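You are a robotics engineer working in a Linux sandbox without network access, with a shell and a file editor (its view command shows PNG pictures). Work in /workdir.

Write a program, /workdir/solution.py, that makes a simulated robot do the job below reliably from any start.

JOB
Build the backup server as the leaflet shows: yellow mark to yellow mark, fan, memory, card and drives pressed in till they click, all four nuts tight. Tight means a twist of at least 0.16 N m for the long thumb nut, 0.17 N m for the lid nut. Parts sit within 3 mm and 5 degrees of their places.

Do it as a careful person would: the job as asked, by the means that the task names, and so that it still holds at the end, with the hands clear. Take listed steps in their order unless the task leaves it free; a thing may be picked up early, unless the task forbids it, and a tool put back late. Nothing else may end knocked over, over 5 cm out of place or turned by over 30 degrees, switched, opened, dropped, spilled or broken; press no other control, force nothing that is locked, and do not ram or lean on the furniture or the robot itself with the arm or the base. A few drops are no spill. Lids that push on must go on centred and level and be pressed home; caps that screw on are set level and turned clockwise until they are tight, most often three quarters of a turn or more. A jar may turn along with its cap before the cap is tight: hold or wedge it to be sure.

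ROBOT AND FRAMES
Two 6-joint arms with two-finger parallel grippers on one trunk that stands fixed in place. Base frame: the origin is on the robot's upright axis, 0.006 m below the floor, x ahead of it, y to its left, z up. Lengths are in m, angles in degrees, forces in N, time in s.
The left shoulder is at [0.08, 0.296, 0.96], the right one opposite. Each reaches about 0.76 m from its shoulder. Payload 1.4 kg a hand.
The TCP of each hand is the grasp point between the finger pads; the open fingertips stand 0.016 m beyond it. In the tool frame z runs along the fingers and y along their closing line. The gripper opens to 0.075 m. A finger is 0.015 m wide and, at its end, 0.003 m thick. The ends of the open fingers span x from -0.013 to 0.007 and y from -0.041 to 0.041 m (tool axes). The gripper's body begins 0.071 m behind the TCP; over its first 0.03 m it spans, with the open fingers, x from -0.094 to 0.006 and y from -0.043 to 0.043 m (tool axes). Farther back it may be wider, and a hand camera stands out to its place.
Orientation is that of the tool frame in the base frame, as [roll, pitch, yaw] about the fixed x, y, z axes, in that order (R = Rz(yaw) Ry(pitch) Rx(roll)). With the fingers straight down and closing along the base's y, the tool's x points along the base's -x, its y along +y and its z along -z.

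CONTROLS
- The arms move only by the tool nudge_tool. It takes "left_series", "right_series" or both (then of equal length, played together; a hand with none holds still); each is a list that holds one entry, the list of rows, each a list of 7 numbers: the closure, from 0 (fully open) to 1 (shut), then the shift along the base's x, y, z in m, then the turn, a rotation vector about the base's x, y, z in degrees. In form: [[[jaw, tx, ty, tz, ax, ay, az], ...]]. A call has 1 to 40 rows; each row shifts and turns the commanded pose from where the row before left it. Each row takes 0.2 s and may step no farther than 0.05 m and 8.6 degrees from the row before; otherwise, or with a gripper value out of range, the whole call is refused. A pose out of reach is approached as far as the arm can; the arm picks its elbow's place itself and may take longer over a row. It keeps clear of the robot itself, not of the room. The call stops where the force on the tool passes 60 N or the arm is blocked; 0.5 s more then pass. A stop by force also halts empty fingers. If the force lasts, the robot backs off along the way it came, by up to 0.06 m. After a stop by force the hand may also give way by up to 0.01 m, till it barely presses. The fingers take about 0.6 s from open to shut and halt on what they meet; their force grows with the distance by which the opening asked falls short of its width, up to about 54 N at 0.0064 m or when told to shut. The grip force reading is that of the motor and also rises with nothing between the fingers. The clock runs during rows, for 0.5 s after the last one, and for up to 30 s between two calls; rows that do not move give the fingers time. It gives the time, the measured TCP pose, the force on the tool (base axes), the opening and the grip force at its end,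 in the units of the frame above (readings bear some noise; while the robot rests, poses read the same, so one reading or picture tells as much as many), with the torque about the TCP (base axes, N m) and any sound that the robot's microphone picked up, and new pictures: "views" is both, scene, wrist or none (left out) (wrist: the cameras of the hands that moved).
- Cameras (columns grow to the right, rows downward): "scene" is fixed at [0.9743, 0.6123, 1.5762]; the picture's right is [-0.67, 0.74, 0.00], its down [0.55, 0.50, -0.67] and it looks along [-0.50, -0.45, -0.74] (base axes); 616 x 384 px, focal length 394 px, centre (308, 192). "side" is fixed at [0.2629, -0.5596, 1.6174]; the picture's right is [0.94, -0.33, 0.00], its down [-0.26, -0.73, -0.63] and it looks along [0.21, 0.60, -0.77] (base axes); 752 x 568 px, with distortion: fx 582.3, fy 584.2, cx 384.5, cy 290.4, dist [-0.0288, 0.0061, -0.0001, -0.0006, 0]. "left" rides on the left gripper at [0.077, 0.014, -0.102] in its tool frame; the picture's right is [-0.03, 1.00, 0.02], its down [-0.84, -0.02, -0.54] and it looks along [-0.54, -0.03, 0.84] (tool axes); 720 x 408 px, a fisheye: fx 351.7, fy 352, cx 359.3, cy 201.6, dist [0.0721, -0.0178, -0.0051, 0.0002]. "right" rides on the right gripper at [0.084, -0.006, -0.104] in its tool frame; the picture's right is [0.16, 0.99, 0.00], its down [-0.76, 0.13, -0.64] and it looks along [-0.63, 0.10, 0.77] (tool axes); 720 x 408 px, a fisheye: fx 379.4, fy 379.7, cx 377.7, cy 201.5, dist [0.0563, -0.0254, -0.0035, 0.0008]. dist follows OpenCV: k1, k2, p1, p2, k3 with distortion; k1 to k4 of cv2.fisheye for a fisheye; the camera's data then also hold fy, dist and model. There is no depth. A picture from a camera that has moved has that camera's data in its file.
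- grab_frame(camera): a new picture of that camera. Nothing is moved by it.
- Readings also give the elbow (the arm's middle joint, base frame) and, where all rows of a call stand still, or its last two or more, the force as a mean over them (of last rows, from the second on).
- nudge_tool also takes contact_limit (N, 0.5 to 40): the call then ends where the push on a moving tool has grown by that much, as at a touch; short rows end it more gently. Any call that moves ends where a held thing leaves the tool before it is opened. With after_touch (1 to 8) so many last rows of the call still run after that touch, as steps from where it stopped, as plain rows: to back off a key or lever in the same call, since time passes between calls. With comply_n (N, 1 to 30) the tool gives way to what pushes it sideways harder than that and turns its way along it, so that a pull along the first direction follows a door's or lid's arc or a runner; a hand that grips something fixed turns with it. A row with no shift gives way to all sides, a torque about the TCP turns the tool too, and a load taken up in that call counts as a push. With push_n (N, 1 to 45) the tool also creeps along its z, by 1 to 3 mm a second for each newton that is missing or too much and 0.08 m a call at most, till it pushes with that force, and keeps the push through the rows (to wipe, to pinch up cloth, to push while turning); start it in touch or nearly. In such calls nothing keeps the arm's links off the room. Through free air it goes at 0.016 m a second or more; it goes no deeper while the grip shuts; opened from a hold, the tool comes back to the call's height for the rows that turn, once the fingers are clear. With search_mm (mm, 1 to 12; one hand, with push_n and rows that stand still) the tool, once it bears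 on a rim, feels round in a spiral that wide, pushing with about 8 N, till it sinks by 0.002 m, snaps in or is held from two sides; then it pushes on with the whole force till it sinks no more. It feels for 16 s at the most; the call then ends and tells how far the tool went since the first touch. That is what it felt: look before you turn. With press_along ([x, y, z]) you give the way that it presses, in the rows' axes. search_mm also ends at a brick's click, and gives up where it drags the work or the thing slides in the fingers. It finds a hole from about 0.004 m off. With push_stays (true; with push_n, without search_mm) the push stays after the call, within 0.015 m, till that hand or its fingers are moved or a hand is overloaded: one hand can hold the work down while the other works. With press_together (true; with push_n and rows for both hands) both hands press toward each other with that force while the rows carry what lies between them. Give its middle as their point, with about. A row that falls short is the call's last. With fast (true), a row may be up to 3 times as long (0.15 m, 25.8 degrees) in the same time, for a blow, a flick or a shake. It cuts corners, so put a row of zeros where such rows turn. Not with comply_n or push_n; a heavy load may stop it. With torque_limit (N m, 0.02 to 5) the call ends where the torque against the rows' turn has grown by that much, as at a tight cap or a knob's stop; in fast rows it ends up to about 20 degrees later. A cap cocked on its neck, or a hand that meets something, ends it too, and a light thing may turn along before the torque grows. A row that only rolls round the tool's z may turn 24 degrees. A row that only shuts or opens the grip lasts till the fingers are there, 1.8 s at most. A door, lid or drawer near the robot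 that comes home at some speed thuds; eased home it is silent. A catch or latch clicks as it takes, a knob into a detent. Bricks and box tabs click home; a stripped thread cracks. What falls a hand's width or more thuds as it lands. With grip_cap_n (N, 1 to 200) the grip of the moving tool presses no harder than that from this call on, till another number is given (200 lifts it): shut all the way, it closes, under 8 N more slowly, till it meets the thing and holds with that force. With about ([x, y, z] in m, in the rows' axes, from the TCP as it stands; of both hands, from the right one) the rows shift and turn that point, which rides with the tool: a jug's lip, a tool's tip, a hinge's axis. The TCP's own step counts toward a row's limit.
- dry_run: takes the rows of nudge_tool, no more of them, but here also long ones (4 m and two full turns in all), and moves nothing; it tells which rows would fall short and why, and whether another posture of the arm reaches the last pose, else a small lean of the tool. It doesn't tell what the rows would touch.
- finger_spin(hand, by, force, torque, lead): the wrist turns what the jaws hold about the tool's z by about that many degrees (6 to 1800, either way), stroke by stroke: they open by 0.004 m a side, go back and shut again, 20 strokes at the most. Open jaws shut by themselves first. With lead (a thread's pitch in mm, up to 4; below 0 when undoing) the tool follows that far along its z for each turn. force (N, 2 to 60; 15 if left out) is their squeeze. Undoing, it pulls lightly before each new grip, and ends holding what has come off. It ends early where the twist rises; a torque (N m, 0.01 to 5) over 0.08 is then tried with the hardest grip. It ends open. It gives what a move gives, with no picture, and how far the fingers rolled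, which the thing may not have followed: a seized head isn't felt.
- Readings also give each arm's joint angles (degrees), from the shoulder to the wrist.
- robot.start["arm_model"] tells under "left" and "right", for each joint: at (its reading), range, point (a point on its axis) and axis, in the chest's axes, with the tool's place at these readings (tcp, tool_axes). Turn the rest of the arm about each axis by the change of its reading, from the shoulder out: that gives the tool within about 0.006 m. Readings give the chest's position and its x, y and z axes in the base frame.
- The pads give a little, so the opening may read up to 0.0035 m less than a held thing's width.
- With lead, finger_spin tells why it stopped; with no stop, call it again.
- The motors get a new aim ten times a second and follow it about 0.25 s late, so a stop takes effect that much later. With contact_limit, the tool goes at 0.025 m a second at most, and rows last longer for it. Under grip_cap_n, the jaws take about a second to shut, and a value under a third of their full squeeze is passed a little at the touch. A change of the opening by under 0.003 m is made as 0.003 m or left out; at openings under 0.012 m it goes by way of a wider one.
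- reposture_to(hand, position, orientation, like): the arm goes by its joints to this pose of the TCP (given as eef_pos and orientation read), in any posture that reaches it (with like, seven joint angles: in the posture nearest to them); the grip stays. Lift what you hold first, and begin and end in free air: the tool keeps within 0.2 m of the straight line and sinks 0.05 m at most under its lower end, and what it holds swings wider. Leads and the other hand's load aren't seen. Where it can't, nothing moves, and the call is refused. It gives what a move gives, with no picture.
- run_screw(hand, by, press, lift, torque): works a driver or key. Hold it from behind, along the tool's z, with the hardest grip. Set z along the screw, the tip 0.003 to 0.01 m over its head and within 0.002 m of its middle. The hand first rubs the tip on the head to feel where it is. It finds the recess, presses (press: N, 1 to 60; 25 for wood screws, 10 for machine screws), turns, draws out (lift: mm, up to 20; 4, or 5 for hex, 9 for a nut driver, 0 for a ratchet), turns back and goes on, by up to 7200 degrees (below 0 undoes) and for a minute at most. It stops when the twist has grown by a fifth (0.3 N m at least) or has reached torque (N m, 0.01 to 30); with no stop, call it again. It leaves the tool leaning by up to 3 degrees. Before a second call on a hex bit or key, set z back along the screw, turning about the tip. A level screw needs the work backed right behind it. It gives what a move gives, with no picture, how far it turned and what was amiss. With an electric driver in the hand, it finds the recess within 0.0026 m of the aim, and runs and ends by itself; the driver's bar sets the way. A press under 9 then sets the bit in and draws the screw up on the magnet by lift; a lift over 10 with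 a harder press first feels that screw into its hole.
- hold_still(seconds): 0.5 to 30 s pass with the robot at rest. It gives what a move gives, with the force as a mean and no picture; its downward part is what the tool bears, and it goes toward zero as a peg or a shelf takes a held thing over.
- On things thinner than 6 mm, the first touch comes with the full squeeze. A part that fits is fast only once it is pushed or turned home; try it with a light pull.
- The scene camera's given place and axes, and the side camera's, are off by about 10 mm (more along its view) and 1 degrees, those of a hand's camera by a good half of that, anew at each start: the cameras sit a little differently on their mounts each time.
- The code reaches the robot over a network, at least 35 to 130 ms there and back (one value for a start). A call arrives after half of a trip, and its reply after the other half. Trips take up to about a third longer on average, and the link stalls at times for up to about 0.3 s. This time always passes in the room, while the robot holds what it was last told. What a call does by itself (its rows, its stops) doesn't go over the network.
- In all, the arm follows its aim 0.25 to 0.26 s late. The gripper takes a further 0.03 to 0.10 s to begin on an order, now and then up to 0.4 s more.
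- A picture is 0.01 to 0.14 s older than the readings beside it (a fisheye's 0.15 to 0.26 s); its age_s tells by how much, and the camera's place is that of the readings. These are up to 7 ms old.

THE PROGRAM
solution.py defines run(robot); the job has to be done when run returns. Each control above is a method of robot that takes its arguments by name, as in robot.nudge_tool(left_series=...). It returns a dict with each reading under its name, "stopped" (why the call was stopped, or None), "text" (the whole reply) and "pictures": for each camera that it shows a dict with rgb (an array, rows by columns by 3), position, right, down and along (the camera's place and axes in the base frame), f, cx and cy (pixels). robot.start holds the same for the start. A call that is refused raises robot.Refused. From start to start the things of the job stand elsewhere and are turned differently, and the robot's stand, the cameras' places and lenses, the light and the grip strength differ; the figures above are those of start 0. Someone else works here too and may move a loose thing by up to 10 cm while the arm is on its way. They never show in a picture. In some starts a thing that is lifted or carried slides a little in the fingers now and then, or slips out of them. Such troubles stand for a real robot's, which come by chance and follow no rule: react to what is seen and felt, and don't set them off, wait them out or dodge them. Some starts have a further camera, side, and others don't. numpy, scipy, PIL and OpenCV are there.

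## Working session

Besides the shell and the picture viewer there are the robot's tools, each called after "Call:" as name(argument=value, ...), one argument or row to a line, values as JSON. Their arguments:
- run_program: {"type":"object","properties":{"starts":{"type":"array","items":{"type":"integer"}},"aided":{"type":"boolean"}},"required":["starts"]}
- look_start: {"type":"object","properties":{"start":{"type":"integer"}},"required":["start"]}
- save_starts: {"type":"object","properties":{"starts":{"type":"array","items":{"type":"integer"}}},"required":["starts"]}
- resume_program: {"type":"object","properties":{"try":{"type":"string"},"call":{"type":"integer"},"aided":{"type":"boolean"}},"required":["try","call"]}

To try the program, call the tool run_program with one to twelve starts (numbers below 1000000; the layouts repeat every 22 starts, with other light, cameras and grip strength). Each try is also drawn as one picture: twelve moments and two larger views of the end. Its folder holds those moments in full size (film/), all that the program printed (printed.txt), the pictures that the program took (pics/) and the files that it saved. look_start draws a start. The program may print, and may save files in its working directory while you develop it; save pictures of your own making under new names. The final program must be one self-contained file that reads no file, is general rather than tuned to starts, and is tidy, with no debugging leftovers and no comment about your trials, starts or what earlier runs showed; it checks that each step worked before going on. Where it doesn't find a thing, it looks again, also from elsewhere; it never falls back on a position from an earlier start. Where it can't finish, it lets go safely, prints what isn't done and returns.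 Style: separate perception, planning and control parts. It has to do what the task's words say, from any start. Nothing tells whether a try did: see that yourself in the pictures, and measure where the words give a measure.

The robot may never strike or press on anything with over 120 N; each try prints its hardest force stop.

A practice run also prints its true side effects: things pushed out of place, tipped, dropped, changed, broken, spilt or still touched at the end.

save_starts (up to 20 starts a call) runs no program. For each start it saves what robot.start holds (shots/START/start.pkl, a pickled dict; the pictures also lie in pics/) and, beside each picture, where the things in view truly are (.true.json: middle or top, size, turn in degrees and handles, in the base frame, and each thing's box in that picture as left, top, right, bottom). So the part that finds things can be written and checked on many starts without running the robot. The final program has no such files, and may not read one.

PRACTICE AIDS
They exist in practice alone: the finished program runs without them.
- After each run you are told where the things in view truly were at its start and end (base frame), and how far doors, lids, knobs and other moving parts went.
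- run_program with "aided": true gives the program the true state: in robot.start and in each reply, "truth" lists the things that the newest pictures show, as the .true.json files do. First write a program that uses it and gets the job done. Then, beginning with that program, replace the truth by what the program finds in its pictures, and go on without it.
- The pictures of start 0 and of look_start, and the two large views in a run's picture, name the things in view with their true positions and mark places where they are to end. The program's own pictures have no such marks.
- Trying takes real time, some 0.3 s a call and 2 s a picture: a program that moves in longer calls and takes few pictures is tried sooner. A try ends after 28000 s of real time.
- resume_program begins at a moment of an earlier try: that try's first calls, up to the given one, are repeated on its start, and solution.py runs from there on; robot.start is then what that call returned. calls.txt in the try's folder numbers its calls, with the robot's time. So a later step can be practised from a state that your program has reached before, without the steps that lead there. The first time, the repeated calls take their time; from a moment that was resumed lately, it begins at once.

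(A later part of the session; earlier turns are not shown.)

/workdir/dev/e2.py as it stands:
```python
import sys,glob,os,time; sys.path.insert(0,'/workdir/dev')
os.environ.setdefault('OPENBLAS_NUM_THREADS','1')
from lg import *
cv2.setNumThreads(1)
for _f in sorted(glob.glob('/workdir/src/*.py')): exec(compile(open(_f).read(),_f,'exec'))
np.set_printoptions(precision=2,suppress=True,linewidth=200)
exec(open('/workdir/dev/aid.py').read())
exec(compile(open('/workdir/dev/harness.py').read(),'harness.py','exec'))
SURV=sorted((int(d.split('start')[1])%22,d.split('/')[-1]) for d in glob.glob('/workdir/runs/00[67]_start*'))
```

```bash
cd /workdir; cat src/o_fitting.py src/p_nuts.py; cat dev/x6.py dev/logs.py
```

```text
# =============================================================================
# Control: fitting a part into its seat
# =============================================================================

TOUCH = 3.0
PRESSES = 12, 22, 32, 42, 50


def offset(place=(0, 0, 0), spin=(0, 0, 0)):
    return np.r_[place, spin].astype(float)


def star_strokes(first, count, radius):
    """Aims that criss-cross a growing circle and turn a part of that radius to and fro."""
    for k in range(first, first + count):
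        reach = min(1 + 0.15 * k, 3.2) * MM
        yield offset(reach * turn(Z, 153 * k)[:3, 0], 0.4 * reach * np.sin(1.9 * k) / radius * Z)


class Fitting:
    """A part that goes with a hand, and its seat. Offsets are steps from home, in the frame's axes."""

    def __init__(self, hands, arm, part, seat, twin):
        self.hands, self.rig, self.scene = hands, hands.rig, hands.scene
        self.arm, self.part, self.seat, self.twin = arm, part, seat, twin
        self.depth, self.entered = np.array([seat.depth, seat.entered]) * MM * self.scene.scale
        self.radius = norm(part.kind.model.corners[:, :2]).max()
        self.watchers = [arm]

    def offset(self):
        return step_between(self.twin, inverse(self.scene.seat_pose(self.seat)) @ self.part.pose)

    def tool_at(self, aim, height):
        return self.scene.seat_pose(self.seat) @ shift(z=height) @ stepped(self.twin, aim) @ inverse(self.part.local)

    def miss(self, aim):
        """How far the part is beside an aim, at its worse end."""
        step = self.offset() - aim
        return norm(step[:2]) + (0 if self.part.kind.round else 0.7 * self.radius * abs(step[5]))

    def look(self):
        """Tells whether both the part and the server were seen."""
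        self.part.loosen(0.01 * IN_FINGERS)
        self.arm.tool.loosen(doubt(1, 0.4))
        self.scene.frame.loosen(doubt((0.2, 0.2, 0), (0, 0, 0.1)))
        seen = self.rig.look(self.watchers, self.scene.landmarks() + [self.part])
        return self.part in seen and len(seen) > 1

    def come_over(self):
        """Brings the part over its seat, and the other hand's camera to the side of it."""
        self.rig.travel(self.arm, self.tool_at(offset(), self.depth + 0.018 + 0.1 * self.radius))
        skin = self.part.kind.model.skin
        foot = thinned(skin[skin[:, 2] < skin[:, 2].min() + MM], self.radius / 2)
        foot = (foot + MM * (unit(foot * (1, 1, 0)) - Z)) * self.scene.scale
        other = self.scene.other(self.arm)
        if self.hands.watch(other, carry(shift(z=self.depth + 5 * MM) @ self.scene.seat_pose(self.seat) @ self.twin, foot)):
            self.watchers.append(other)
        self.part.loosen(doubt((2, 0.1, 2), (0.5, 3, 0.3)))

    def hover(self, height, tolerance):
        """Holds the part that high over its seat, looking and correcting till it is seen to be there."""
        for _ in range(4):
            if not (self.look() or self.look()):
                raise Setback(f'the {self.part.kind.name} cannot be seen over its seat')
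            uneven = abs(self.offset()[2] - height) + self.radius * norm(self.offset()[3:5])
            if self.miss(offset()) < tolerance and uneven < 2 * tolerance + 1.5 * MM:
                return
            self.rig.settle(self.arm, self.tool_at(offset(), height), 0.6 * tolerance, 4)

    def touch_down(self, aim, height):
        """Lowers the part till it bears lightly on what is at that height."""
        self.rig.lead({self.arm: [self.tool_at(aim, height - 2 * MM)]}, 0.003)
        self.bear(aim, -TOUCH * Z)

    def land(self):
        self.hover(self.depth + 7 * MM + 0.05 * self.radius, 3 * MM)
        self.hover(self.depth + 2 * MM + 0.015 * self.radius, MM)
        self.touch_down(offset(), self.depth)

    def bear(self, aim, force):
        """Leads the part to an offset at its present height, where it presses with a force (the frame's axes)."""
        pose = self.tool_at(aim, self.offset()[2])
        self.rig.lead({self.arm: [pose]}, 0.004, self.scene.frame.pose[:3, :3] @ force, self.part.pose[:3, 3])

    def rub(self, strokes, until):
        """Slides the part about till it has sunk to a height, with as much drag as its friction needs."""
        drag, bias = 0.6, offset()
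        for aim in strokes:
            here = self.offset()
            if here[2] < until or norm(here[:2]) > 6 * MM:
                return
            way = unit((aim - here)[:3] * (1, 1, 0))
            self.bear(aim + bias, drag * way - TOUCH * Z)
            miss = (aim - self.offset())[:3] * (1, 1, 0)
            drag = np.clip(drag + 0.15 * miss @ way / MM, 0, 3)
            bias = np.clip(bias + offset(0.3 * miss), -3 * MM, 3 * MM)

    def sink(self):
        """Takes the part, once it has entered, as far down as it goes under a light push."""
        heights = [np.inf, self.offset()[2]]
        for k in range(14):
            self.bear(self.offset() * (0.7, 0.7, 0, 0, 0, 0.5), 0.5 * turn(Z, 153 * k)[:3, 0] - 1.5 * TOUCH * Z)
            heights.append(self.offset()[2])
            if heights[-3] - heights[-1] < 0.7 * MM:
                return

    def enter(self):
        """Feels the part into its seat; where it doesn't go, lifts it and begins anew."""
        for _ in range(4):
            self.land()
            self.bear(offset(), -TOUCH * Z)
            self.rub(star_strokes(0, 18, self.radius), self.entered)
            if self.offset()[2] < self.entered:
                self.sink()
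            self.look()
            if self.offset()[2] < self.entered and norm(self.offset()[:2]) < (4 if any(self.seat.slot) else 2.2) * MM:
                return
            self.rig.lead({self.arm: [shift(z=self.depth + 0.014 - self.offset()[2]) @ self.arm.tool.pose]}, 0.005)
        raise Setback(f'the {self.part.kind.name} does not go into its seat')

    def centre(self, aim):
        """Lifts the part off and sets it on again till it is seen to bear where it is aimed."""
        bias = offset()
        for _ in range(4):
            if self.miss(aim) > MM:
                height = self.offset()[2]
                self.rig.settle(self.arm, self.tool_at(aim + bias, height + 3 * MM), 0.5 * MM, 4)
                self.touch_down(aim + bias, height)
                self.look()
                bias += 0.6 * (aim - self.offset()) * (1, 1, 0, 0, 0, 1)

    def press_in(self):
        """Presses the part in, far enough to stand by itself; where it doesn't go, tries a little to either side."""
        across = unit(np.cross(Z, self.seat.slot))
        for aside in 0, 1.3, -1.3, 0, 2.2, -2.2:
            if self.part.kind in (MEMORY, CARD):
                self.centre(offset(aside * MM * across))
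            clicked = self.hands.press_on(self.arm, carry(self.arm.tool.pose, PADS), PRESSES)
            self.look()
            if clicked or self.offset()[2] < (4 * MM if self.part.kind in (MEMORY, CARD) else self.entered):
                return
        raise Setback(f'the {self.part.kind.name} does not go into its slot')

    def lay(self):
        """Stands the fingertips on the rim of the seat, so that the part between them can drop in."""
        self.land()
        for _ in range(4):
            self.look()
            if norm(self.offset()[:2]) < 0.5 * MM:
                return
            self.rub([offset()] * 3, -np.inf)


# =============================================================================
# Control: running a nut down its stud
# =============================================================================

PITCH = 0.8 * MM
RUNNING_GRIP = 25
SNUG, TIGHT = 0.18, 0.34  # N m as read, with the wrist's own friction


class Spanner:
    """A hand that turns a nut clockwise, stroke by stroke. Its angles count about the stud."""

    def __init__(self, hands, nut, seat):
        self.hands, self.rig, self.scene = hands, hands.rig, hands.scene
        self.nut, self.seat = nut, seat
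        self.hold, self.angles = widest_stroke(self.scene, nut, seat)
        self.arm = self.hold.arm
        self.height = self.seen_height()

    def seen_height(self):
        return (inverse(self.scene.seat_pose(self.seat)) @ self.nut.pose)[2, 3]

    def tool_at(self, angles):
        return self.scene.seat_pose(self.seat) @ shift(z=max(self.height, 0)) @ turn(Z, angles) @ self.hold.pose

    def twist(self, angles, **options):
        """Turns through the angles, bearing down a little, and gives the twist (N m) that is left against it."""
        self.rig.lead({self.arm: self.tool_at(angles)}, 0.04, -1.5 * Z, self.arm.tool.pose[:3, 3], **options)
        return self.arm.torque[2]

    def grip(self, force):
        self.rig.shut(self.arm, force)
        if abs(self.arm.opening - self.hold.width) > 4.5 * MM:
            raise Setback(f'the fingers have missed the {self.nut.kind.name}')

    def stroke(self):
        """Grips, turns, lets go and swings back. Gives the twist that was met."""
        rig, arm = self.rig, self.arm
        self.grip(RUNNING_GRIP)
        met = self.twist(self.angles[1:], fast=True)
        self.height -= PITCH * np.ptp(self.angles) / 360
        rig.open(arm, self.hold.width + PICK_SPREAD)
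        rig.lead({arm: self.tool_at(self.angles[::-1])}, 0.04, fast=True)
        rig.settle(arm, self.tool_at(self.angles[0]), 1.5 * MM, 2)
        return met

    def come_on(self):
        self.hands.park(self.scene.other(self.arm))
        self.rig.travel(self.arm, self.tool_at(self.angles[0]) @ shift(z=-APPROACH), self.hold.width + PICK_SPREAD)
        self.rig.look([self.arm], self.scene.landmarks() + [self.nut])
        self.height = self.seen_height()
        for back in 0.7 * APPROACH, 0:
            self.rig.settle(self.arm, self.tool_at(self.angles[0]) @ shift(z=-back), MM, 2)

    def tighten(self):
        """Twists a little at a time with the hardest grip, and tells whether the nut has withstood enough."""
        self.grip(FULL_GRIP)
        tight = any(self.twist(self.angles[:1] - angle) > TIGHT for angle in (3, 4.5, 6, 8, 11, 15, 20, 27))
        self.rig.open(self.arm, self.hold.width + PICK_SPREAD)
        self.rig.settle(self.arm, self.tool_at(self.angles[0]), 1.5 * MM, 2)
        return tight

    def run_down(self):
        """Turns the nut till it is tight, or has had more turns than its height calls for."""
        self.come_on()
        tight = False
        while not tight and self.height > -2.5 * MM:
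            met = self.stroke()
            tight = (met > SNUG and self.height < 3 * MM or self.height < -1.5 * MM) and self.tighten()
        self.hands.withdraw(self.arm)
        return tight
import e2
exec(compile(open('/workdir/dev/logs.py').read(),'logs.py','exec'),e2.__dict__)
from e2 import *
def run(robot):
    try: e2.run(LogRobot(robot))
    except Exception: say(traceback.format_exc()); print(traceback.format_exc()[-300:])
e2.TRIES=3
def build(s):
    D.job=s; s.find(s.scene.things,2); s.persist(s.bring_frame)
    for k,seat in enumerate(SEATS):
        if D.t>1500 or (k in(2,3,4) and SEATS[1] not in s.done) or (k>10 and SEATS[10] not in s.done): continue
        if not s.persist(s.install,seat):
            with suppress(Setback): s.empty_hands()
            for a in s.scene.arms:
                if a.load:
                    with suppress(Setback): s.hands.park(a)
                    a.load.parent=None; a.load=None; s.rig.open(a)
Job.build=build
# dev logging by wrapping
def wrap(cls,name):
    def deco(f):
        old=getattr(cls,name); setattr(cls,name,lambda s,*a,**k:f(s,lambda:old(s,*a,**k),*a,**k))
    return deco
D.o=[]; D.bear=[]; D.pics=True
def short(th): return th.kind.name.split()[-1][:5]
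@wrap(Sight,'believe')
def _(s,go,node,f,*a,**k):
    if isinstance(node,Thing): D.o.append('%s:%s %.2f/%d d%.1f'%(s.arm.name[0],short(node),f.score,f.count,norm(sb(s.relative(node,1)[0],f.pose)[:3])))
    return go()
@wrap(Rig,'sights')
def _(s,go,arms):
    D.sights=go(); pickle.dump(s.scene,open('sc_%d.pkl'%D.n,'wb')); return D.sights
@wrap(Rig,'look')
def _(s,go,arms,things):
    D.o=[]; r=go(); say('  #%d look'%D.n,*D.o,*['MISS '+short(t) for t in things if t not in r])
    for si in D.sights: cv2.imwrite('o_%d%s.jpg'%(D.n,si.arm.name[0]),overlay(si,[t for t in things if t.found],k=2)[...,::-1])
    return r
def mmdeg(o): return np.r_[o[:3]*1e3,np.degrees(o[3:])].round(1)
def true_off(sc,part,seat):
    try: return (true_rel(sc,part)-np.r_[seat.place,0,0]).round(1)
    except Exception: return None
def flush():
    if D.bear:
        with open('rub.txt','a') as f: print('#%d'%D.n,'\n',np.array2string(np.array(D.bear).round(1).T,max_line_width=400),file=f)
        say('     strokes',len(D.bear),'z',' '.join('%.1f'%b[2] for b in D.bear)); D.bear=[]
@wrap(Fitting,'look')
def _(s,go):
    flush(); b=mmdeg(s.offset()); r=go(); say('     was',b[:3],'est',mmdeg(s.offset()),'true',true_off(s.scene,s.part,s.seat)); return r
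@wrap(Fitting,'bear')
def _(s,go,aim,force):
    go(); D.bear.append(np.r_[mmdeg(s.offset()),aim[:2]*1e3,force[:2],s.arm.force[2]])
@wrap(Hands,'watch')
def _(s,go,arm,points):
    t=time.process_time(); r=go(); e=arm.camera.pose[:3,3]-points.mean(0); o=s.scene.other(arm).camera.pose[:3,3]-points.mean(0)
    say('  vantage',r,'el %.0f d %.2f apart %.0f cpu %.1f'%(90-angle_between(e,Z),norm(e),angle_between(e,o),time.process_time()-t)); return r
@wrap(Hands,'grip')
def _(s,go,hold,part):
    say('  miss',sb(part.pose@hold.pose,hold.arm.tool.pose).round(1)); go(); say('  width %.1f/%.1f'%(hold.arm.opening*1e3,hold.width*1e3),D.last[hold.arm.name+'_gripper_force'])
@wrap(Rig,'lead')
def _(s,go,paths,stride=0,force=np.zeros(3),*a,**k):
    r=go()
    if norm(force)>8:
        for arm,p in paths.items(): say('     press',force[2],sb(p[-1],arm.tool.pose).round(1),arm.force)
    return r
@wrap(Spanner,'twist')
def _(s,go,angles,**k):
    T0=s.arm.torque[2]; r=go(); say('     twist %.0f'%np.ptp(angles),'T %.2f>%.2f'%(T0,r),'lag',sb(s.tool_at(angles[-1]),s.arm.tool.pose).round(1),'h %.1f'%(s.height*1e3),'grip',D.last[s.arm.name+'_gripper_force'],'t',D.t); return r
_print=print
def print(*a,**k):
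    if k: return _print(*a,**k)
    flush(); say('!!',*a)
    if not a[0].startswith('Setback'): _print(*a)
def gs(h): return '%s(lean %.0f off %.0f wedge %.0f)'%(h.arm.name[0],slant(h.pose),1e3*norm(carry(h.pose,FINGERTIPS)[:2]),90-angle_between(h.pose[:3,1],Z))
def true_err(sc,th):
    try:
        f=[t for t in D.truth if t['name']=='server frame'][0]; G=true_poses(f,FRAME,f['size'][0]/.26)[0]@inverse(sc.frame.pose); m=carry(G,th.middle)
        t=min((t for t in D.truth if t['name'].endswith(th.kind.name)),key=lambda t:norm(m-t['centre'])); return round(1e3*norm((m-t['centre'])[:2])),round(angle_between(th.pose[:3,2],Z)),t['tilt']
    except Exception: return 999,0,0
@wrap(Job,'look_round')
def _(s,go):
    go(); E={t:true_err(s.scene,t) if t.found else None for t in s.scene.things}; say('* survey #%d scale %.3f'%(D.n,s.scene.scale),*['%s:%s'%(short(t),e) for t,e in E.items() if not e or e[0]>12 or abs(e[1]-e[2])>9]); checkpoint(s,'survey')
@wrap(Job,'persist')
def _(s,go,step,*a):
    n=SEATS.index(a[0]) if a else 'f'; say('* STEP',n,a[0].kind.name if a else ''); r=go(); checkpoint(s,'p%s'%n); return r
@wrap(Job,'inspect')
def _(s,go,seat,arms):
    p=s.placed[seat]
    try: go()
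    finally:
        if seat in s.placed: say('* => %s est %.1f %.1f %.1f'%(short(p),*np.array(s.errors(seat))*(1e3,1e3,1)),'true',true_off(s.scene,p,seat),'clicks',s.rig.clicks-s.clicks_before)
@wrap(Hands,'pick')
def _(s,go,hold,part): say('* pick #%d'%D.n,short(part),gs(hold),'slant %.0f'%slant(part.pose@hold.pose)); go(); say('  in hand',sb(inverse(hold.pose),part.local).round(1))
@wrap(Hands,'hand_over')
def _(s,go,arm,t): say('* hand over #%d'%D.n,gs(t)); go(); say('  in hand',sb(inverse(t.pose),t.arm.load.local).round(1))
@wrap(Hands,'set_down')
def _(s,go,arm,rest): p=arm.load; go(); say('* set down #%d'%D.n,rest[:3,3],'off',sb(rest,p.pose)[:3].round(),true_err(s.scene,p))
@wrap(Hands,'slide_frame')
def _(s,go,way): go(); say('* slid #%d'%D.n,*[np.r_[p[:2,3],heading(p[:,0])] for p in(way[0],way[-1])],'off',sb(way[-1],s.scene.frame.pose).round()[[0,1,5]])
@wrap(Hands,'press_on')
def _(s,go,*a): r=go(); say('  pressed #%d'%D.n,r); return r
@wrap(Fitting,'come_over')
def _(s,go): go(); checkpoint((D.job,s),'ov%d'%SEATS.index(s.seat))
@wrap(Job,'build')
def _(s,go): D.job=s; go()
FAST=eval(open('/workdir/dev/fast.txt').read())
@wrap(Job,'screw_down')
def _(s,go,seat):
    if SEATS.index(seat) not in FAST: go()
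@wrap(Job,'is_home')
def _(s,go,seat): return go() or SEATS.index(seat) in FAST
```

```bash
cd /workdir; for s in 53 48 44 45; do echo "== $s"; grep -E '^(\*|!!)' runs/016_start$s/say.txt | cut -c1-150; done
```

```text
== 53
* survey #16 scale 0.929
* STEP f 
* pick #16 nut l(lean 0 off 0 wedge 0) slant 0
* set down #40 [0.45 0.33 0.75] off [ 2.  0. -0.] (2, 1, 0)
* slid #63 [ 0.55 -0.03 94.03] [ 0.38 -0.04 88.03] off [29. -1. -2.]
* STEP 0 processor
* pick #63 proce r(lean 10 off 1 wedge 0) slant 10
* => proce est 2.4 5.0 3.5 true [ 0.6 -1.4  1.7 -3.   3. ] clicks 0
* => proce est 0.1 -0.4 0.7 true [-0.5 -0.4  0.6  0.   0. ] clicks 0
* STEP 1 heat sink
* pick #123 sink r(lean 0 off 0 wedge 0) slant 1
* => sink est 0.5 0.3 0.7 true [ 0.6 -0.3  1.   0.   0. ] clicks 0
* STEP 2 long thumb nut
* pick #168 nut r(lean 0 off 0 wedge 0) slant 0
* => nut est 0.2 5.0 0.0 true [-0.2 -0.5  6.3 83.   0. ] clicks 0
* STEP 3 long thumb nut
* pick #204 nut r(lean 0 off 0 wedge 0) slant 1
* => nut est 0.3 4.9 0.6 true [  0.2  -0.1   6.3 -66.    0. ] clicks 0
* STEP 4 processor fan
* pick #236 fan r(lean 20 off 2 wedge 0) slant 19
* => fan est 0.8 0.3 0.6 true [-0.5 -0.4  1.8 90.   0. ] clicks 1
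* STEP 5 memory module
* pick #351 modul r(lean 0 off 0 wedge 0) slant 4
* => modul est 0.2 2.3 0.5 true [ 0.7 -0.8  4.6  0.   1. ] clicks 1
* => modul est 0.2 1.3 1.0 true [0.6 0.3 3.6 0.  1. ] clicks 1
* STEP 6 memory module
* pick #530 modul r(lean 0 off 0 wedge 0) slant 6
* => modul est 1.8 1.2 4.0 true [ 0.5 -0.8  3.6  1.   1. ] clicks 1
* => modul est 0.4 1.3 8.5 true [1.3 2.5 2.5 0.  9. ] clicks 1
!! Setback: the memory module is not home yet.
* => modul est 0.7 1.3 10.6 true [ 1.3  2.5  2.5  0.  11. ] clicks 1
!! Setback: the memory module is not home yet.
* survey #643 scale 0.927
* => modul est 0.7 1.4 10.9 true [ 1.3  2.5  2.5  0.  11. ] clicks 1
!! Setback: the memory module is not home yet.
* STEP 7 network card
* pick #662 card r(lean 0 off 2 wedge 0) slant 0
* => card est 0.3 1.6 0.3 true [ 0.3 -0.7  3.3  0.   0. ] clicks 1
* STEP 8 backup drive
* pick #732 drive r(lean 10 off 2 wedge 0) slant 10
* => drive est 0.2 0.1 0.6 true [0.4 0.7 1.2 1.  0. ] clicks 1
* STEP 9 backup drive
* pick #776 drive r(lean 13 off 2 wedge 8) slant 12
* => drive est 0.2 -0.0 0.3 true [0.7 0.7 1.2 1.  0. ] clicks 1
* STEP 10 server lid
* pick #815 lid l(lean 10 off 2 wedge 0) slant 10
* => lid est 0.6 -1.7 0.4 true [  -0.     0.     0.4 -180.     0. ] clicks 0
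* STEP 11 lid nut
* pick #867 nut l(lean 0 off 0 wedge 0) slant 1
!! Setback: the lid nut is no longer where it was.
* survey #891 scale 0.927 nut:None
* pick #891 nut l(lean 0 off 0 wedge 0) slant 0
* => nut est 0.3 1.3 0.4 true [ 0.3  0.4  3.5 57.   0. ] clicks 0
!! Setback: stopped in row 13 (left hand): the held thing left the tool.
* survey #991 scale 0.928 nut:None
* => nut est 0.1 -0.2 0.5 true [ -0.7   0.4   0.3 102.    0. ] clicks 0
!! Not done: memory module, lid nut.
== 48
* survey #16 scale 1.006
* STEP f 
* pick #16 nut l(lean 10 off 1 wedge 0) slant 10
* set down #43 [0.5  0.26 0.76] off [-1.  1. -0.] (1, 0, 0)
* pick #43 nut r(lean 0 off 0 wedge 0) slant 1
* set down #69 [ 0.34 -0.2   0.75] off [ 1. -0. -0.] (3, 1, 0)
* slid #92 [  0.55   0.06 -72.23] [   0.44    0.05 -108.23] off [8. 3. 5.]
* slid #115 [   0.45    0.05 -103.63] [  0.41   0.03 -91.63] off [ 6.  3. -2.]
* STEP 0 processor
* pick #115 proce r(lean 10 off 1 wedge 0) slant 10
* => proce est 2.4 2.1 0.6 true [ 2.1 -0.6  2.3  0.   0. ] clicks 0
* => proce est 0.3 -0.5 1.3 true [0.1 0.3 0.3 0.  0. ] clicks 0
* STEP 1 heat sink
* pick #184 sink r(lean 10 off 2 wedge 0) slant 10
* => sink est 0.8 0.0 0.2 true [ 0.1 -0.7  0.5  0.   0. ] clicks 0
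* STEP 2 long thumb nut
* pick #231 nut r(lean 0 off 0 wedge 0) slant 0
* => nut est 0.4 4.2 0.3 true [-0.1 -0.2  6.5 24.   0. ] clicks 0
* STEP 3 long thumb nut
* pick #273 nut r(lean 90 off 6 wedge 0) slant 2
!! Setback: the long thumb nut has been moved.
* pick #279 nut r(lean 50 off 5 wedge -5) slant 37
* set down #305 [ 0.52 -0.34  0.75] off [-0. -1.  3.] (4, 0, 0)
* pick #305 nut r(lean 20 off 2 wedge 0) slant 20
* => nut est 0.2 4.8 0.7 true [ 0.2 -0.2  6.5  3.   0. ] clicks 0
* STEP 4 processor fan
* pick #349 fan r(lean 10 off 1 wedge 0) slant 12
* => fan est 0.9 0.3 1.3 true [0.1 0.3 1.  1.  0. ] clicks 1
* STEP 5 memory module
* pick #392 modul r(lean 30 off 49 wedge 0) slant 31
!! Setback: the memory module has not stayed in its seat.
* survey #526 scale 1.004 modul:(1, 82, 53)
* pick #526 modul r(lean 98 off 2 wedge -82) slant 9
* hand over #538 l(lean 0 off 24 wedge 0)
!! Setback: the memory module does not go into its seat.
* => modul est 0.9 2.3 10.8 true [ 10.5 -17.5  -5.6   0.   54. ] clicks 1
* => modul est 0.8 1.4 10.8 true [ 10.5 -17.5  -5.6   0.   54. ] clicks 1
!! Setback: the memory module is not home yet.
* STEP 6 memory module
!! Setback: no memory module is within reach.
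!! Setback: no memory module is within reach.
* survey #813 scale 1.005 modul:None
* survey #831 scale 1.004 modul:None
!! Setback: no memory module is within reach.
* STEP 7 network card
* pick #833 card r(lean 10 off 0 wedge 0) slant 10
* hand over #848 l(lean 150 off 30 wedge 0)
* hand over #868 r(lean 40 off 9 wedge 0)
* => card est 0.4 1.9 1.9 true [ 1.3 -1.3  2.3  0.   2. ] clicks 1
!! Not done: memory module, memory module, backup drive, backup drive, server lid, lid nut, lid nut.
== 44
* survey #16 scale 0.922
* STEP f 
* pick #16 nut l(lean 0 off 0 wedge 0) slant 0
* set down #41 [0.36 0.43 0.76] off [-3. -0. -3.] (5, 3, 0)
* slid #66 [  0.53   0.15 -67.87] [   0.44    0.14 -103.87] off [ 5. -3.  3.]
* slid #90 [   0.44    0.14 -100.62] [  0.41   0.12 -88.62] off [ 9. 11. -4.]
* STEP 0 processor
* pick #90 proce l(lean 10 off 1 wedge 0) slant 9
* => proce est 0.6 -0.1 0.5 true [-0.5  0.   0.6  0.   0. ] clicks 0
* => proce est 0.3 -0.4 0.7 true [-0.5  0.   0.6  0.   0. ] clicks 0
* STEP 1 heat sink
* pick #168 sink r(lean 30 off 4 wedge 0) slant 30
* => sink est 0.8 -0.2 0.5 true [-0.6  1.1 -0.1  0.   0. ] clicks 0
* STEP 2 long thumb nut
* pick #211 nut r(lean 20 off 2 wedge 0) slant 20
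* => nut est 0.4 3.9 0.5 true [-0.2  0.2  5.2 86.   0. ] clicks 0
* STEP 3 long thumb nut
* pick #244 nut r(lean 80 off 7 wedge 0) slant 8
* hand over #258 l(lean 50 off 5 wedge 0)
!! Setback: the fingers have missed the long thumb nut.
!! Setback: the long thumb nut does not come to lie right in a hand.
!! Setback: the long thumb nut cannot be put out of the way.
* STEP 4 processor fan
* pick #278 fan r(lean 30 off 2 wedge 0) slant 31
* => fan est 0.9 1.3 1.0 true [ 0.5  1.1  1.8 90.   0. ] clicks 0
* => fan est 0.7 -1.2 1.4 true [ 0.5  1.1  0.7 90.   0. ] clicks 1
* STEP 5 memory module
* pick #375 modul l(lean 20 off 19 wedge 0) slant 21
!! Setback: the memory module does not go into its seat.
* => modul est 3.1 0.8 4.2 true [-0.3 -2.7  2.5  0.  11. ] clicks 1
* => modul est 0.7 1.3 11.3 true [-0.3 -2.7  2.5  0.  11. ] clicks 1
!! Setback: the memory module is not home yet.
* survey #602 scale 0.921 nut:None nut:(505, 1, 0)
* => modul est 0.8 1.0 10.7 true [-0.3 -2.7  2.5  0.  11. ] clicks 1
!! Setback: the memory module is not home yet.
* STEP 6 memory module
* pick #620 modul r(lean 20 off 19 wedge 0) slant 21
* => modul est 0.5 1.2 0.3 true [0.4 0.6 2.5 0.  1. ] clicks 1
* STEP 7 network card
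* pick #680 card l(lean 31 off 27 wedge 7) slant 31
* => card est 0.5 1.5 0.5 true [-0.7 -0.   2.2  0.   0. ] clicks 1
* STEP 8 backup drive
* pick #726 drive r(lean 31 off 6 wedge -7) slant 31
!! Setback: the fingers do not get round the backup drive.
* pick #743 drive r(lean 31 off 6 wedge -7) slant 30
* => drive est 0.8 2.4 0.9 true [0.4 0.6 0.2 0.  0. ] clicks 1
* => drive est 0.8 2.4 0.9 true [-0.  -0.   0.2  0.   0. ] clicks 1
!! Setback: the backup drive is not home yet.
* survey #826 scale 0.923 board:(151, 0, 0) nut:None
* => drive est 0.6 2.2 0.8 true [-0.  -0.   0.2  0.   0. ] clicks 1
!! Setback: the backup drive is not home yet.
* STEP 9 backup drive
* pick #844 drive r(lean 16 off 3 wedge -16) slant 16
!! Setback: the backup drive cannot be seen over its seat.
!! Setback: the backup drive cannot be seen over its seat.
!! Setback: the backup drive cannot be seen over its seat.
* STEP 10 server lid
* pick #888 lid l(lean 20 off 4 wedge 0) slant 19
!! Setback: the server lid cannot be seen over its seat.
!! Setback: the server lid cannot be seen over its seat.
!! Setback: stopped in row 9 (left hand): the arm was blocked.
!! Not done: long thumb nut, memory module, backup drive, backup drive, server lid, lid nut, lid nut.
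== 45
* survey #16 scale 0.970
* STEP f 
* pick #16 nut l(lean 0 off 0 wedge 0) slant 1
!! Setback: the fingers do not get round the lid nut.
* survey #50 scale 0.969
* pick #50 nut l(lean 0 off 0 wedge 0) slant 0
* set down #77 [0.42 0.24 0.75] off [-2.  2. -4.] (3, 2, 0)
* slid #100 [  0.6   -0.01 -91.92] [  0.43  -0.03 -97.92] off [ 2. -2.  2.]
* STEP 0 processor
* pick #100 proce r(lean 0 off 0 wedge 0) slant 1
* => proce est 1.0 2.7 1.1 true [-0.8  0.9  3.2  0.   0. ] clicks 0
* => proce est 0.1 -0.2 0.6 true [0.4 0.3 1.1 0.  0. ] clicks 0
* STEP 1 heat sink
* pick #182 sink r(lean 10 off 2 wedge 0) slant 9
* => sink est 1.1 0.2 0.4 true [   1.4   -0.6    0.8 -180.     0. ] clicks 0
* STEP 2 long thumb nut
* pick #230 nut r(lean 0 off 0 wedge 0) slant 0
* => nut est 0.1 3.5 0.2 true [ -0.2   0.2   5.4 129.    0. ] clicks 0
* STEP 3 long thumb nut
!! Setback: no long thumb nut is within reach.
!! Setback: no long thumb nut is within reach.
* survey #300 scale 0.969
!! Setback: no long thumb nut is within reach.
* STEP 4 processor fan
* pick #302 fan r(lean 20 off 1 wedge 0) slant 19
* => fan est 0.3 0.3 0.1 true [   0.4   -1.     1.9 -179.     0. ] clicks 1
* STEP 5 memory module
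* pick #342 modul r(lean 10 off 50 wedge 0) slant 11
!! Setback: stopped in row 4 (right hand): the arm was blocked (hand on something outside).
* hand over #442 l(lean 100 off 14 wedge 0)
* hand over #461 r(lean 10 off 50 wedge 0)
* => modul est 3.0 2.6 5.0 true [ 0.4 -1.8  7.7  0.   5. ] clicks 0
!! Setback: the memory module has not stayed in its seat.
* survey #610 scale 0.969 board:(504, 0, 0) board:(667, 0, 0) nut:(549, 90, 1) modul:(488, 9, 19) modul:None card:(648, 3, 1) drive:(633, 1, 0) drive:
* survey #628 scale 0.968 board:(204, 0, 0) modul:None drive:None
* pick #628 modul r(lean 0 off 0 wedge 0) slant 8
!! Setback: the memory module is no longer where it was.
* STEP 6 memory module
* survey #652 scale 0.968 board:(196, 0, 0)
* pick #652 modul r(lean 0 off 23 wedge 0) slant 18
!! Setback: the fingers do not get round the memory module.
* pick #669 modul r(lean 0 off 23 wedge 0) slant 17
!! Setback: the memory module is no longer where it was.
* survey #692 scale 0.968 board:(196, 0, 0) modul:None
* survey #710 scale 0.968 board:(195, 0, 0) modul:(2, 8, 89)
* pick #710 modul r(lean 10 off 2 wedge 0) slant 13
!! Setback: the fingers do not get round the memory module.
* STEP 7 network card
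* pick #727 card r(lean 20 off 6 wedge 0) slant 19
!! Setback: stopped in row 26 (right hand): the force on the tool passed its limit at 60 N (the readings are from after the stop).
* pick #733 card r(lean 20 off 6 wedge 0) slant 19
* => card est 0.3 1.8 1.3 true [-0.2 -0.3  3.9  0.   1. ] clicks 1
* STEP 8 backup drive
* pick #814 drive r(lean 20 off 4 wedge 0) slant 20
!! Setback: the backup drive is no longer where it was.
* survey #838 scale 0.968 board:(196, 0, 0)
* pick #838 drive r(lean 20 off 4 wedge 0) slant 20
* hand over #852 l(lean 110 off 31 wedge 0)
* hand over #871 r(lean 0 off 0 wedge 0)
* => drive est 0.7 0.2 1.3 true [ 0.2 -0.   0.5  0.   1. ] clicks 0
* => drive est 0.7 0.6 0.6 true [ 0.2 -0.   0.5  0.   1. ] clicks 0
!! Setback: the backup drive is not home yet.
* survey #966 scale 0.968 board:(198, 0, 0)
* => drive est 0.6 -0.2 0.5 true [ 0.2 -1.  -0.5  0.   1. ] clicks 1
!! Not done: long thumb nut, memory module, memory module, backup drive, server lid, lid nut, lid nut.
```

```bash
cd /workdir; for s in 47 55 78 62; do echo "== $s"; grep -E '^(\*|!!)' runs/016_start$s/say.txt | cut -c1-130 | sed 's/Setback: //'; done
```

```text
== 47
* survey #16 scale 0.942
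* STEP f 
* pick #16 nut l(lean 0 off 0 wedge 0) slant 1
!! the lid nut is no longer where it was.
* survey #40 scale 0.941
* pick #40 nut l(lean 0 off 0 wedge 0) slant 1
* set down #66 [0.4  0.24 0.75] off [ 4.  2. -1.] (3, 1, 0)
* slid #88 [  0.55   0.04 -69.62] [  0.4    0.02 -93.62] off [16. -5.  3.]
* slid #110 [  0.41   0.02 -91.02] [  0.38   0.02 -91.02] off [24.  1.  2.]
* STEP 0 processor
* pick #110 proce r(lean 10 off 1 wedge 0) slant 10
* => proce est 0.8 1.3 2.9 true [-0.3 -0.   1.1  0.   3. ] clicks 0
* => proce est 0.4 -0.4 0.3 true [-0.3 -0.  -0.   0.   0. ] clicks 0
* STEP 1 heat sink
* pick #187 sink r(lean 10 off 2 wedge 0) slant 10
!! stopped in row 6 (right hand): the held thing left the tool.
* survey #222 scale 0.941
* pick #222 sink r(lean 10 off 2 wedge 0) slant 10
* => sink est 0.4 -0.0 0.5 true [   0.8   -0.1    0.2 -180.     0. ] clicks 0
* STEP 2 long thumb nut
* pick #273 nut r(lean 0 off 0 wedge 0) slant 0
* => nut est 0.1 3.0 0.2 true [ -0.5  -0.2   4.2 -76.    0. ] clicks 0
* STEP 3 long thumb nut
* pick #305 nut r(lean 70 off 7 wedge 0) slant 15
* hand over #319 l(lean 150 off 3 wedge 0)
!! the fingers have missed the long thumb nut.
* hand over #339 l(lean 150 off 3 wedge 0)
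!! the fingers have missed the long thumb nut.
!! the long thumb nut cannot be put out of the way.
* STEP 4 processor fan
* pick #361 fan r(lean 30 off 1 wedge 0) slant 28
* => fan est 0.3 0.2 0.9 true [-1.3  0.1  0.7 91.   0. ] clicks 1
* STEP 5 memory module
* pick #400 modul r(lean 10 off 2 wedge 0) slant 11
* hand over #413 l(lean 120 off 43 wedge 0)
* hand over #432 r(lean 10 off 2 wedge 0)
!! the memory module cannot be seen over its seat.
* hand over #530 l(lean 120 off 43 wedge 0)
* hand over #549 r(lean 10 off 2 wedge 0)
!! the memory module cannot be seen over its seat.
* hand over #576 l(lean 150 off 46 wedge 0)
* hand over #595 r(lean 10 off 2 wedge 0)
* hand over #613 l(lean 120 off 43 wedge 0)
* hand over #634 r(lean 10 off 2 wedge 0)
!! the memory module cannot be seen over its seat.
* set down #671 [ 0.47 -0.33  0.75] off [-0.  1.  1.] (273, 0, 87)
* STEP 6 memory module
* pick #671 modul r(lean 10 off 2 wedge 0) slant 10
!! the memory module is no longer where it was.
* survey #694 scale 0.941 sink:(54, 2, 3) nut:None fan:(53, 1, 3)
* pick #694 modul r(lean 10 off 2 wedge 0) slant 14
!! the memory module cannot be seen over its seat.
!! the memory module cannot be seen over its seat.
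* set down #749 [ 0.46 -0.36  0.75] off [-0.  4.  1.] (31, 1, 97)
* STEP 7 network card
* pick #749 card r(lean 0 off 2 wedge 0) slant 0
!! the network card is no longer where it was.
* survey #772 scale 0.941 board:(124, 0, 0) sink:(56, 2, 2) nut:(32, 0, 88) nut:(12, 1, 88) fan:(55, 1, 2)
* pick #772 card r(lean 40 off 9 wedge 0) slant 39
* => card est 0.3 1.6 7.5 true [3.4 0.6 2.4 0.  8. ] clicks 1
* => card est 0.3 1.6 7.5 true [ 5.2 -1.1  2.4  0.  11. ] clicks 1
!! the network card is not home yet.
* survey #855 scale 0.941 board:(124, 0, 0) sink:(66, 3, 2) nut:(33, 0, 88) fan:(56, 1, 2)
* => card est 0.4 1.9 9.5 true [ 4.5 -0.3  2.4  0.  11. ] clicks 1
!! the network card is not home yet.
!! Not done: long thumb nut, memory module, memory module, network card, backup drive, backup drive, server lid, lid nut, lid nut.
== 55
* survey #16 scale 0.951 sink:None
* survey #34 scale 0.950
* STEP f 
* pick #34 nut l(lean 0 off 0 wedge 0) slant 1
* set down #61 [0.39 0.2  0.76] off [-0. -0. -2.] (2, 0, 6)
* slid #84 [  0.52  -0.   -83.42] [  0.4   -0.01 -95.42] off [4. 4. 3.]
* STEP 0 processor
* pick #84 proce r(lean 10 off 1 wedge 0) slant 9
* => proce est 2.0 1.2 3.3 true [ 203.4 -148.4   -1.7   77.     0. ] clicks 0
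!! the processor has not stayed in its seat.
* survey #184 scale 0.949 board:(168, 0, 0) board:(74, 0, 0) proce:None sink:(193, 0, 0) nut:(180, 0, 0) nut:(98, 0, 0) fan:(193, 
!! no processor is within reach.
* survey #204 scale 0.949 board:(168, 0, 0) board:(75, 0, 0) proce:None sink:(194, 1, 0) nut:(181, 0, 0) nut:(99, 0, 0) fan:(193, 
* survey #222 scale 0.948 board:(167, 0, 0) board:(74, 0, 0) proce:None sink:(193, 1, 0) nut:(180, 0, 0) nut:(98, 0, 0) fan:(193, 
!! no processor is within reach.
* STEP 1 heat sink
* pick #224 sink r(lean 10 off 2 wedge 0) slant 11
* => sink est 0.7 -0.3 5.6 true [472.1 -28.5 -22.8 -96.    0. ] clicks 0
!! the heat sink is not home yet.
!! the heat sink is not home yet.
* survey #304 scale 0.948 board:(167, 0, 0) board:(75, 0, 0) proce:None sink:(449, 6, 0) nut:(180, 0, 0) nut:(98, 0, 0) fan:(193, 
!! the heat sink is not home yet.
* STEP 5 memory module
* pick #306 modul r(lean 10 off 2 wedge 0) slant 12
* => modul est 0.4 1.1 0.2 true [ 257.1 -150.5   -3.2   -9.     4. ] clicks 1
* STEP 6 memory module
* pick #351 modul r(lean 10 off 2 wedge 0) slant 12
* => modul est 0.2 1.9 0.4 true [257.1 -30.5  -3.2  -9.    4. ] clicks 1
* STEP 7 network card
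* pick #389 card r(lean 20 off 6 wedge 0) slant 20
* => card est 0.4 2.0 1.4 true [351.6 -11.3  -3.8 -99.    1. ] clicks 1
* STEP 8 backup drive
* pick #468 drive r(lean 10 off 2 wedge 0) slant 10
!! the fingers do not get round the backup drive.
* pick #485 drive r(lean 13 off 2 wedge -8) slant 11
!! the backup drive is no longer where it was.
* survey #508 scale 0.947 board:(191, 0, 0) board:(84, 0, 0) proce:None sink:(449, 6, 0) nut:(212, 1, 0) nut:(129, 0, 0) fan:(181,
* pick #508 drive r(lean 31 off 6 wedge -7) slant 31
!! the fingers do not get round the backup drive.
* STEP 9 backup drive
* pick #525 drive r(lean 31 off 6 wedge -7) slant 31
!! the backup drive is no longer where it was.
* survey #548 scale 0.947 board:(174, 0, 0) board:(98, 0, 0) proce:None sink:(449, 6, 0) nut:(234, 1, 0) nut:(181, 1, 0) fan:(154,
* pick #548 drive r(lean 26 off 5 wedge -24) slant 26
!! the fingers do not get round the backup drive.
* survey #583 scale 0.947 board:(173, 0, 0) board:(97, 0, 0) proce:None sink:(449, 6, 0) nut:(192, 4, 0) nut:(229, 3, 0) fan:(139,
* pick #583 drive r(lean 50 off 9 wedge 5) slant 51
!! the fingers do not get round the backup drive.
* STEP 10 server lid
* pick #600 lid l(lean 10 off 2 wedge 0) slant 10
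* => lid est 2.2 -2.2 0.2 true [-260.6   48.6  -87.2  -89.     0. ] clicks 0
* STEP 11 lid nut
* pick #647 nut l(lean 31 off 3 wedge 7) slant 30
* set down #674 [ 0.33 -0.02  0.84] off [-0. -0.  3.] (237, 0, 6)
* pick #674 nut r(lean 0 off 0 wedge 0) slant 0
!! the lid nut is no longer where it was.
* survey #698 scale 0.947 board:(173, 0, 0) board:(97, 0, 0) proce:None sink:(449, 13, 0) nut:(168, 90, 0) nut:(147, 88, 0) fan:No
!! no lid nut is within reach.
* survey #718 scale 0.947 board:(173, 0, 0) board:(118, 0, 0) proce:None sink:(449, 13, 0) nut:(149, 90, 0) nut:(123, 87, 0) fan:N
* survey #736 scale 0.947 board:(174, 0, 0) board:(117, 0, 0) proce:None sink:(449, 13, 0) nut:(151, 90, 0) nut:(124, 87, 0) fan:N
!! no lid nut is within reach.
* STEP 12 lid nut
* survey #756 scale 0.947 board:(174, 0, 0) board:(117, 0, 0) proce:None sink:(449, 13, 0) nut:(150, 90, 0) nut:(124, 87, 0) fan:N
!! no lid nut is within reach.
* survey #776 scale 0.947 board:(174, 0, 0) board:(116, 0, 0) proce:None sink:(449, 13, 0) nut:(151, 90, 0) nut:(124, 87, 0) fan:N
!! no lid nut is within reach.
* survey #796 scale 0.947 board:(174, 0, 0) board:(118, 0, 0) proce:None sink:(449, 13, 0) nut:(151, 90, 0) nut:(124, 86, 0) fan:N
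* survey #814 scale 0.947 board:(174, 0, 0) board:(118, 0, 0) proce:None sink:(449, 13, 0) nut:(150, 90, 0) nut:(123, 86, 0) fan:N
!! no lid nut is within reach.
!! Not done: processor, heat sink, long thumb nut, long thumb nut, processor fan, backup drive, backup drive, lid nut, lid nut.
== 78
* survey #16 scale 1.007 board:(13, 0, 0) card:None
* survey #34 scale 1.005 board:(13, 0, 0)
* STEP f 
* pick #34 nut r(lean 10 off 1 wedge 0) slant 8
!! the lid nut is no longer where it was.
* survey #59 scale 1.004 board:(14, 0, 0)
* pick #59 nut r(lean 10 off 1 wedge 0) slant 9
!! the lid nut is no longer where it was.
* survey #83 scale 1.004 board:(13, 0, 0)
* slid #107 [  0.39   0.16 156.41] [   0.4     0.09 -173.59] off [ 3. 12. -3.]
* pick #107 nut l(lean 10 off 1 wedge 0) slant 11
* set down #130 [0.45 0.36 0.75] off [2. 1. 2.] (1, 2, 0)
* slid #155 [   0.4     0.11 -176.87] [   0.4     0.09 -170.87] off [ -2. -11.   8.]
* STEP 0 processor
* pick #155 proce l(lean 0 off 0 wedge 0) slant 0
!! the processor is no longer where it was.
* survey #180 scale 1.003 board:(77, 0, 0) board:(14, 0, 0) fan:None
* pick #180 proce r(lean 10 off 1 wedge 0) slant 9
* => proce est 1.4 5.6 2.3 true [-1.   0.6  1.3 -1.   3. ] clicks 0
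* => proce est 0.3 0.1 0.5 true [-0.2  0.   0.3  0.   0. ] clicks 0
* STEP 1 heat sink
* pick #251 sink r(lean 10 off 2 wedge 0) slant 19
* => sink est 0.9 -0.2 0.4 true [   0.4    0.9    0.5 -180.     0. ] clicks 0
* STEP 2 long thumb nut
* pick #296 nut r(lean 0 off 0 wedge 0) slant 4
* => nut est 0.2 3.6 0.1 true [-0.2  0.   4.5 75.   0. ] clicks 0
* STEP 3 long thumb nut
* pick #331 nut r(lean 10 off 1 wedge 0) slant 9
!! the long thumb nut cannot be seen over its seat.
!! the long thumb nut cannot be seen over its seat.
* set down #426 [ 0.35 -0.22  0.75] off [ 6.  5. -7.] (19, 20, 88)
* survey #444 scale 1.003 board:(86, 0, 0) fan:None
* pick #444 nut r(lean 90 off 6 wedge 0) slant 1
!! the fingers have missed the long thumb nut.
* STEP 4 processor fan
* survey #479 scale 1.003 board:(86, 0, 0) fan:None
!! no processor fan is within reach.
* survey #499 scale 1.003 board:(86, 0, 0) fan:None
!! no processor fan is within reach.
* survey #519 scale 1.003 board:(86, 0, 0) fan:None
* survey #537 scale 1.003 board:(86, 0, 0) fan:None
!! no processor fan is within reach.
* STEP 5 memory module
* pick #539 modul r(lean 10 off 2 wedge 0) slant 12
* => modul est 0.2 1.5 0.1 true [-0.4  0.1  2.4  0.   0. ] clicks 1
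* STEP 6 memory module
* pick #591 modul r(lean 10 off 2 wedge 0) slant 12
* => modul est 2.2 1.9 3.9 true [ 0.7 -0.2  2.4  0.   0. ] clicks 1
* STEP 7 network card
* pick #639 card r(lean 10 off 0 wedge 0) slant 11
* => card est 0.3 3.7 2.7 true [ 0.6 -2.8  4.3  1.   3. ] clicks 0
* => card est 0.5 1.9 4.5 true [ 2.3 -1.4  2.3  1.   5. ] clicks 1
!! the network card is not home yet.
* => card est 0.7 1.2 9.9 true [ 4.5 -1.4  2.3  0.  11. ] clicks 1
!! the network card is not home yet.
* survey #766 scale 1.003 board:(85, 0, 0) fan:None
* => card est 1.1 1.2 10.4 true [ 5.  -0.5  2.3  0.  11. ] clicks 1
!! the network card is not home yet.
!! Not done: long thumb nut, processor fan, network card, backup drive, backup drive, server lid, lid nut, lid nut.
== 62
* survey #16 scale 0.956
* STEP f 
* pick #16 nut l(lean 10 off 1 wedge 0) slant 10
* set down #42 [0.39 0.43 0.75] off [ 4.  1. -1.] (3, 2, 0)
* pick #42 nut l(lean 0 off 0 wedge 0) slant 1
* set down #67 [0.39 0.36 0.75] off [ 0.  0. -3.] (2, 1, 0)
* slid #87 [  0.53   0.03 -76.86] [   0.43    0.   -106.86] off [ 4. -2.  3.]
* STEP 0 processor
* pick #87 proce r(lean 10 off 1 wedge 0) slant 9
* => proce est 0.3 0.2 0.6 true [-0.5 -0.1  0.7  0.   0. ] clicks 0
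* => proce est 0.2 -0.2 0.6 true [-0.5 -0.1  0.7  0.   0. ] clicks 0
* STEP 1 heat sink
* pick #143 sink r(lean 10 off 2 wedge 0) slant 10
* => sink est 0.9 -0.1 0.4 true [   0.8   -0.8    0.6 -180.     0. ] clicks 0
* STEP 2 long thumb nut
* pick #186 nut r(lean 50 off 5 wedge 0) slant 37
* set down #212 [ 0.41 -0.36  0.74] off [-1.  2.  1.] (1, 1, 0)
* pick #212 nut r(lean 0 off 0 wedge 0) slant 1
* => nut est 0.1 3.8 0.2 true [ -0.2  -0.1   5.3 163.    0. ] clicks 0
* STEP 3 long thumb nut
* pick #253 nut r(lean 50 off 5 wedge 0) slant 38
* set down #275 [ 0.41 -0.36  0.74] off [ 1. -0.  6.] (3, 0, 0)
* pick #275 nut r(lean 10 off 1 wedge 0) slant 10
* => nut est 0.2 4.4 0.4 true [  0.2   0.2   5.3 -95.    0. ] clicks 0
* STEP 4 processor fan
* pick #322 fan r(lean 10 off 0 wedge 0) slant 11
!! the processor fan is no longer where it was.
* survey #346 scale 0.955 modul:(6, 4, 104)
* pick #346 fan r(lean 10 off 0 wedge 0) slant 10
!! the processor fan is no longer where it was.
* survey #370 scale 0.954 modul:(3, 2, 104)
* pick #370 fan r(lean 20 off 2 wedge 0) slant 19
!! the processor fan is no longer where it was.
* STEP 5 memory module
* pick #376 modul r(lean 10 off 2 wedge 0) slant 12
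!! stopped in row 1 (right hand): the force on the tool passed its limit at 60 N (the readings are from after the stop).
!! stopped in row 3 (right hand): the arm was blocked.
* hand over #508 l(lean 140 off 46 wedge 0)
* hand over #528 r(lean 20 off 26 wedge 0)
!! the memory module cannot be seen over its seat.
* set down #569 [ 0.42 -0.35  0.74] off [ 4. -1.  7.] (259, 0, 90)
* STEP 6 memory module
* pick #569 modul r(lean 10 off 2 wedge 0) slant 10
!! the memory module is no longer where it was.
* survey #592 scale 0.954 modul:(1, 2, 106)
* pick #592 modul r(lean 10 off 2 wedge 0) slant 10
!! the fingers do not get round the memory module.
* survey #626 scale 0.955 modul:(3, 2, 105)
* pick #626 modul r(lean 10 off 2 wedge 0) slant 11
!! the fingers have missed the memory module.
* STEP 7 network card
* pick #644 card r(lean 13 off 31 wedge -8) slant 12
* hand over #659 l(lean 140 off 5 wedge 0)
* hand over #677 r(lean 120 off 26 wedge 0)
* hand over #695 l(lean 10 off 4 wedge 0)
* => card est 0.1 2.2 0.8 true [-0.2  0.1  2.7  0.   1. ] clicks 1
* => card est 0.4 1.8 9.9 true [ 4.4 -0.7  2.7  0.  10. ] clicks 1
!! the network card is not home yet.
* => card est 0.7 2.1 10.7 true [ 4.4 -0.7  2.7  0.  11. ] clicks 1
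!! the network card is not home yet.
* survey #887 scale 0.955 modul:(5, 8, 98)
* => card est 1.2 1.7 10.6 true [ 4.4 -0.7  2.7  0.  11. ] clicks 1
!! the network card is not home yet.
!! Not done: processor fan, memory module, memory module, network card, backup drive, backup drive, server lid, lid nut, lid nut.
```

```bash
cd /workdir; cat dev/lg.py | head -40; for s in 47 78 62 53; do echo "== $s"; grep -B2 'no longer' runs/016_start$s/say.txt | grep -v '^--' | grep -v '!!' | cut -c1-130; done
```

```text
import pickle,numpy as np,cv2
def load(p): return pickle.load(open(f'/workdir/runs/{p}/log.pkl','rb'))
def pics(L,tags):
    return [(i,h,r['pictures'][h],r) for i,(t,r,c) in enumerate(L) if t in tags for h in r['pictures'] if h in('left','right')]
def mont(ims,cols,out='/workdir/v/a.png',s=1,g=0.75,labels=None):
    ims=[cv2.resize(i,None,fx=s,fy=s,interpolation=cv2.INTER_CUBIC if s>1 else cv2.INTER_AREA) for i in ims]
    ims=[(255*(i/255.)**g).astype(np.uint8) for i in ims]
    if labels:
        for i,l in zip(ims,labels): cv2.putText(i,str(l),(3,14),0,0.5,(255,255,0),1)
    h=max(i.shape[0] for i in ims); w=max(i.shape[1] for i in ims); rows=(len(ims)+cols-1)//cols
    o=np.zeros((rows*h,cols*w,3),np.uint8)
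    for k,i in enumerate(ims): o[k//cols*h:k//cols*h+i.shape[0],k%cols*w:k%cols*w+i.shape[1]]=i
    cv2.imwrite(out,o[...,::-1])
== 47
* pick #16 nut l(lean 0 off 0 wedge 0) slant 1
  #19 look MISS nut
* pick #671 modul r(lean 10 off 2 wedge 0) slant 10
  #673 look MISS modul
* pick #749 card r(lean 0 off 2 wedge 0) slant 0
  #751 look MISS card
== 78
   #37 nudge_tool None | right hand out of reach, approached as far as the arm can: row 19 (row 19: the arm would meet the robot's
  #38 look MISS nut
   #61 nudge_tool None | right hand out of reach, approached as far as the arm can: row 33 (row 33: the arm would meet the robot's
  #62 look MISS nut
* pick #155 proce l(lean 0 off 0 wedge 0) slant 0
  #158 look MISS proce
== 62
* pick #322 fan r(lean 10 off 0 wedge 0) slant 11
  #325 look MISS fan
* pick #346 fan r(lean 10 off 0 wedge 0) slant 10
  #349 look MISS fan
* pick #370 fan r(lean 20 off 2 wedge 0) slant 19
  #373 look MISS fan
* pick #569 modul r(lean 10 off 2 wedge 0) slant 10
  #571 look MISS modul
== 53
* pick #867 nut l(lean 0 off 0 wedge 0) slant 1
  #870 look MISS nut
```

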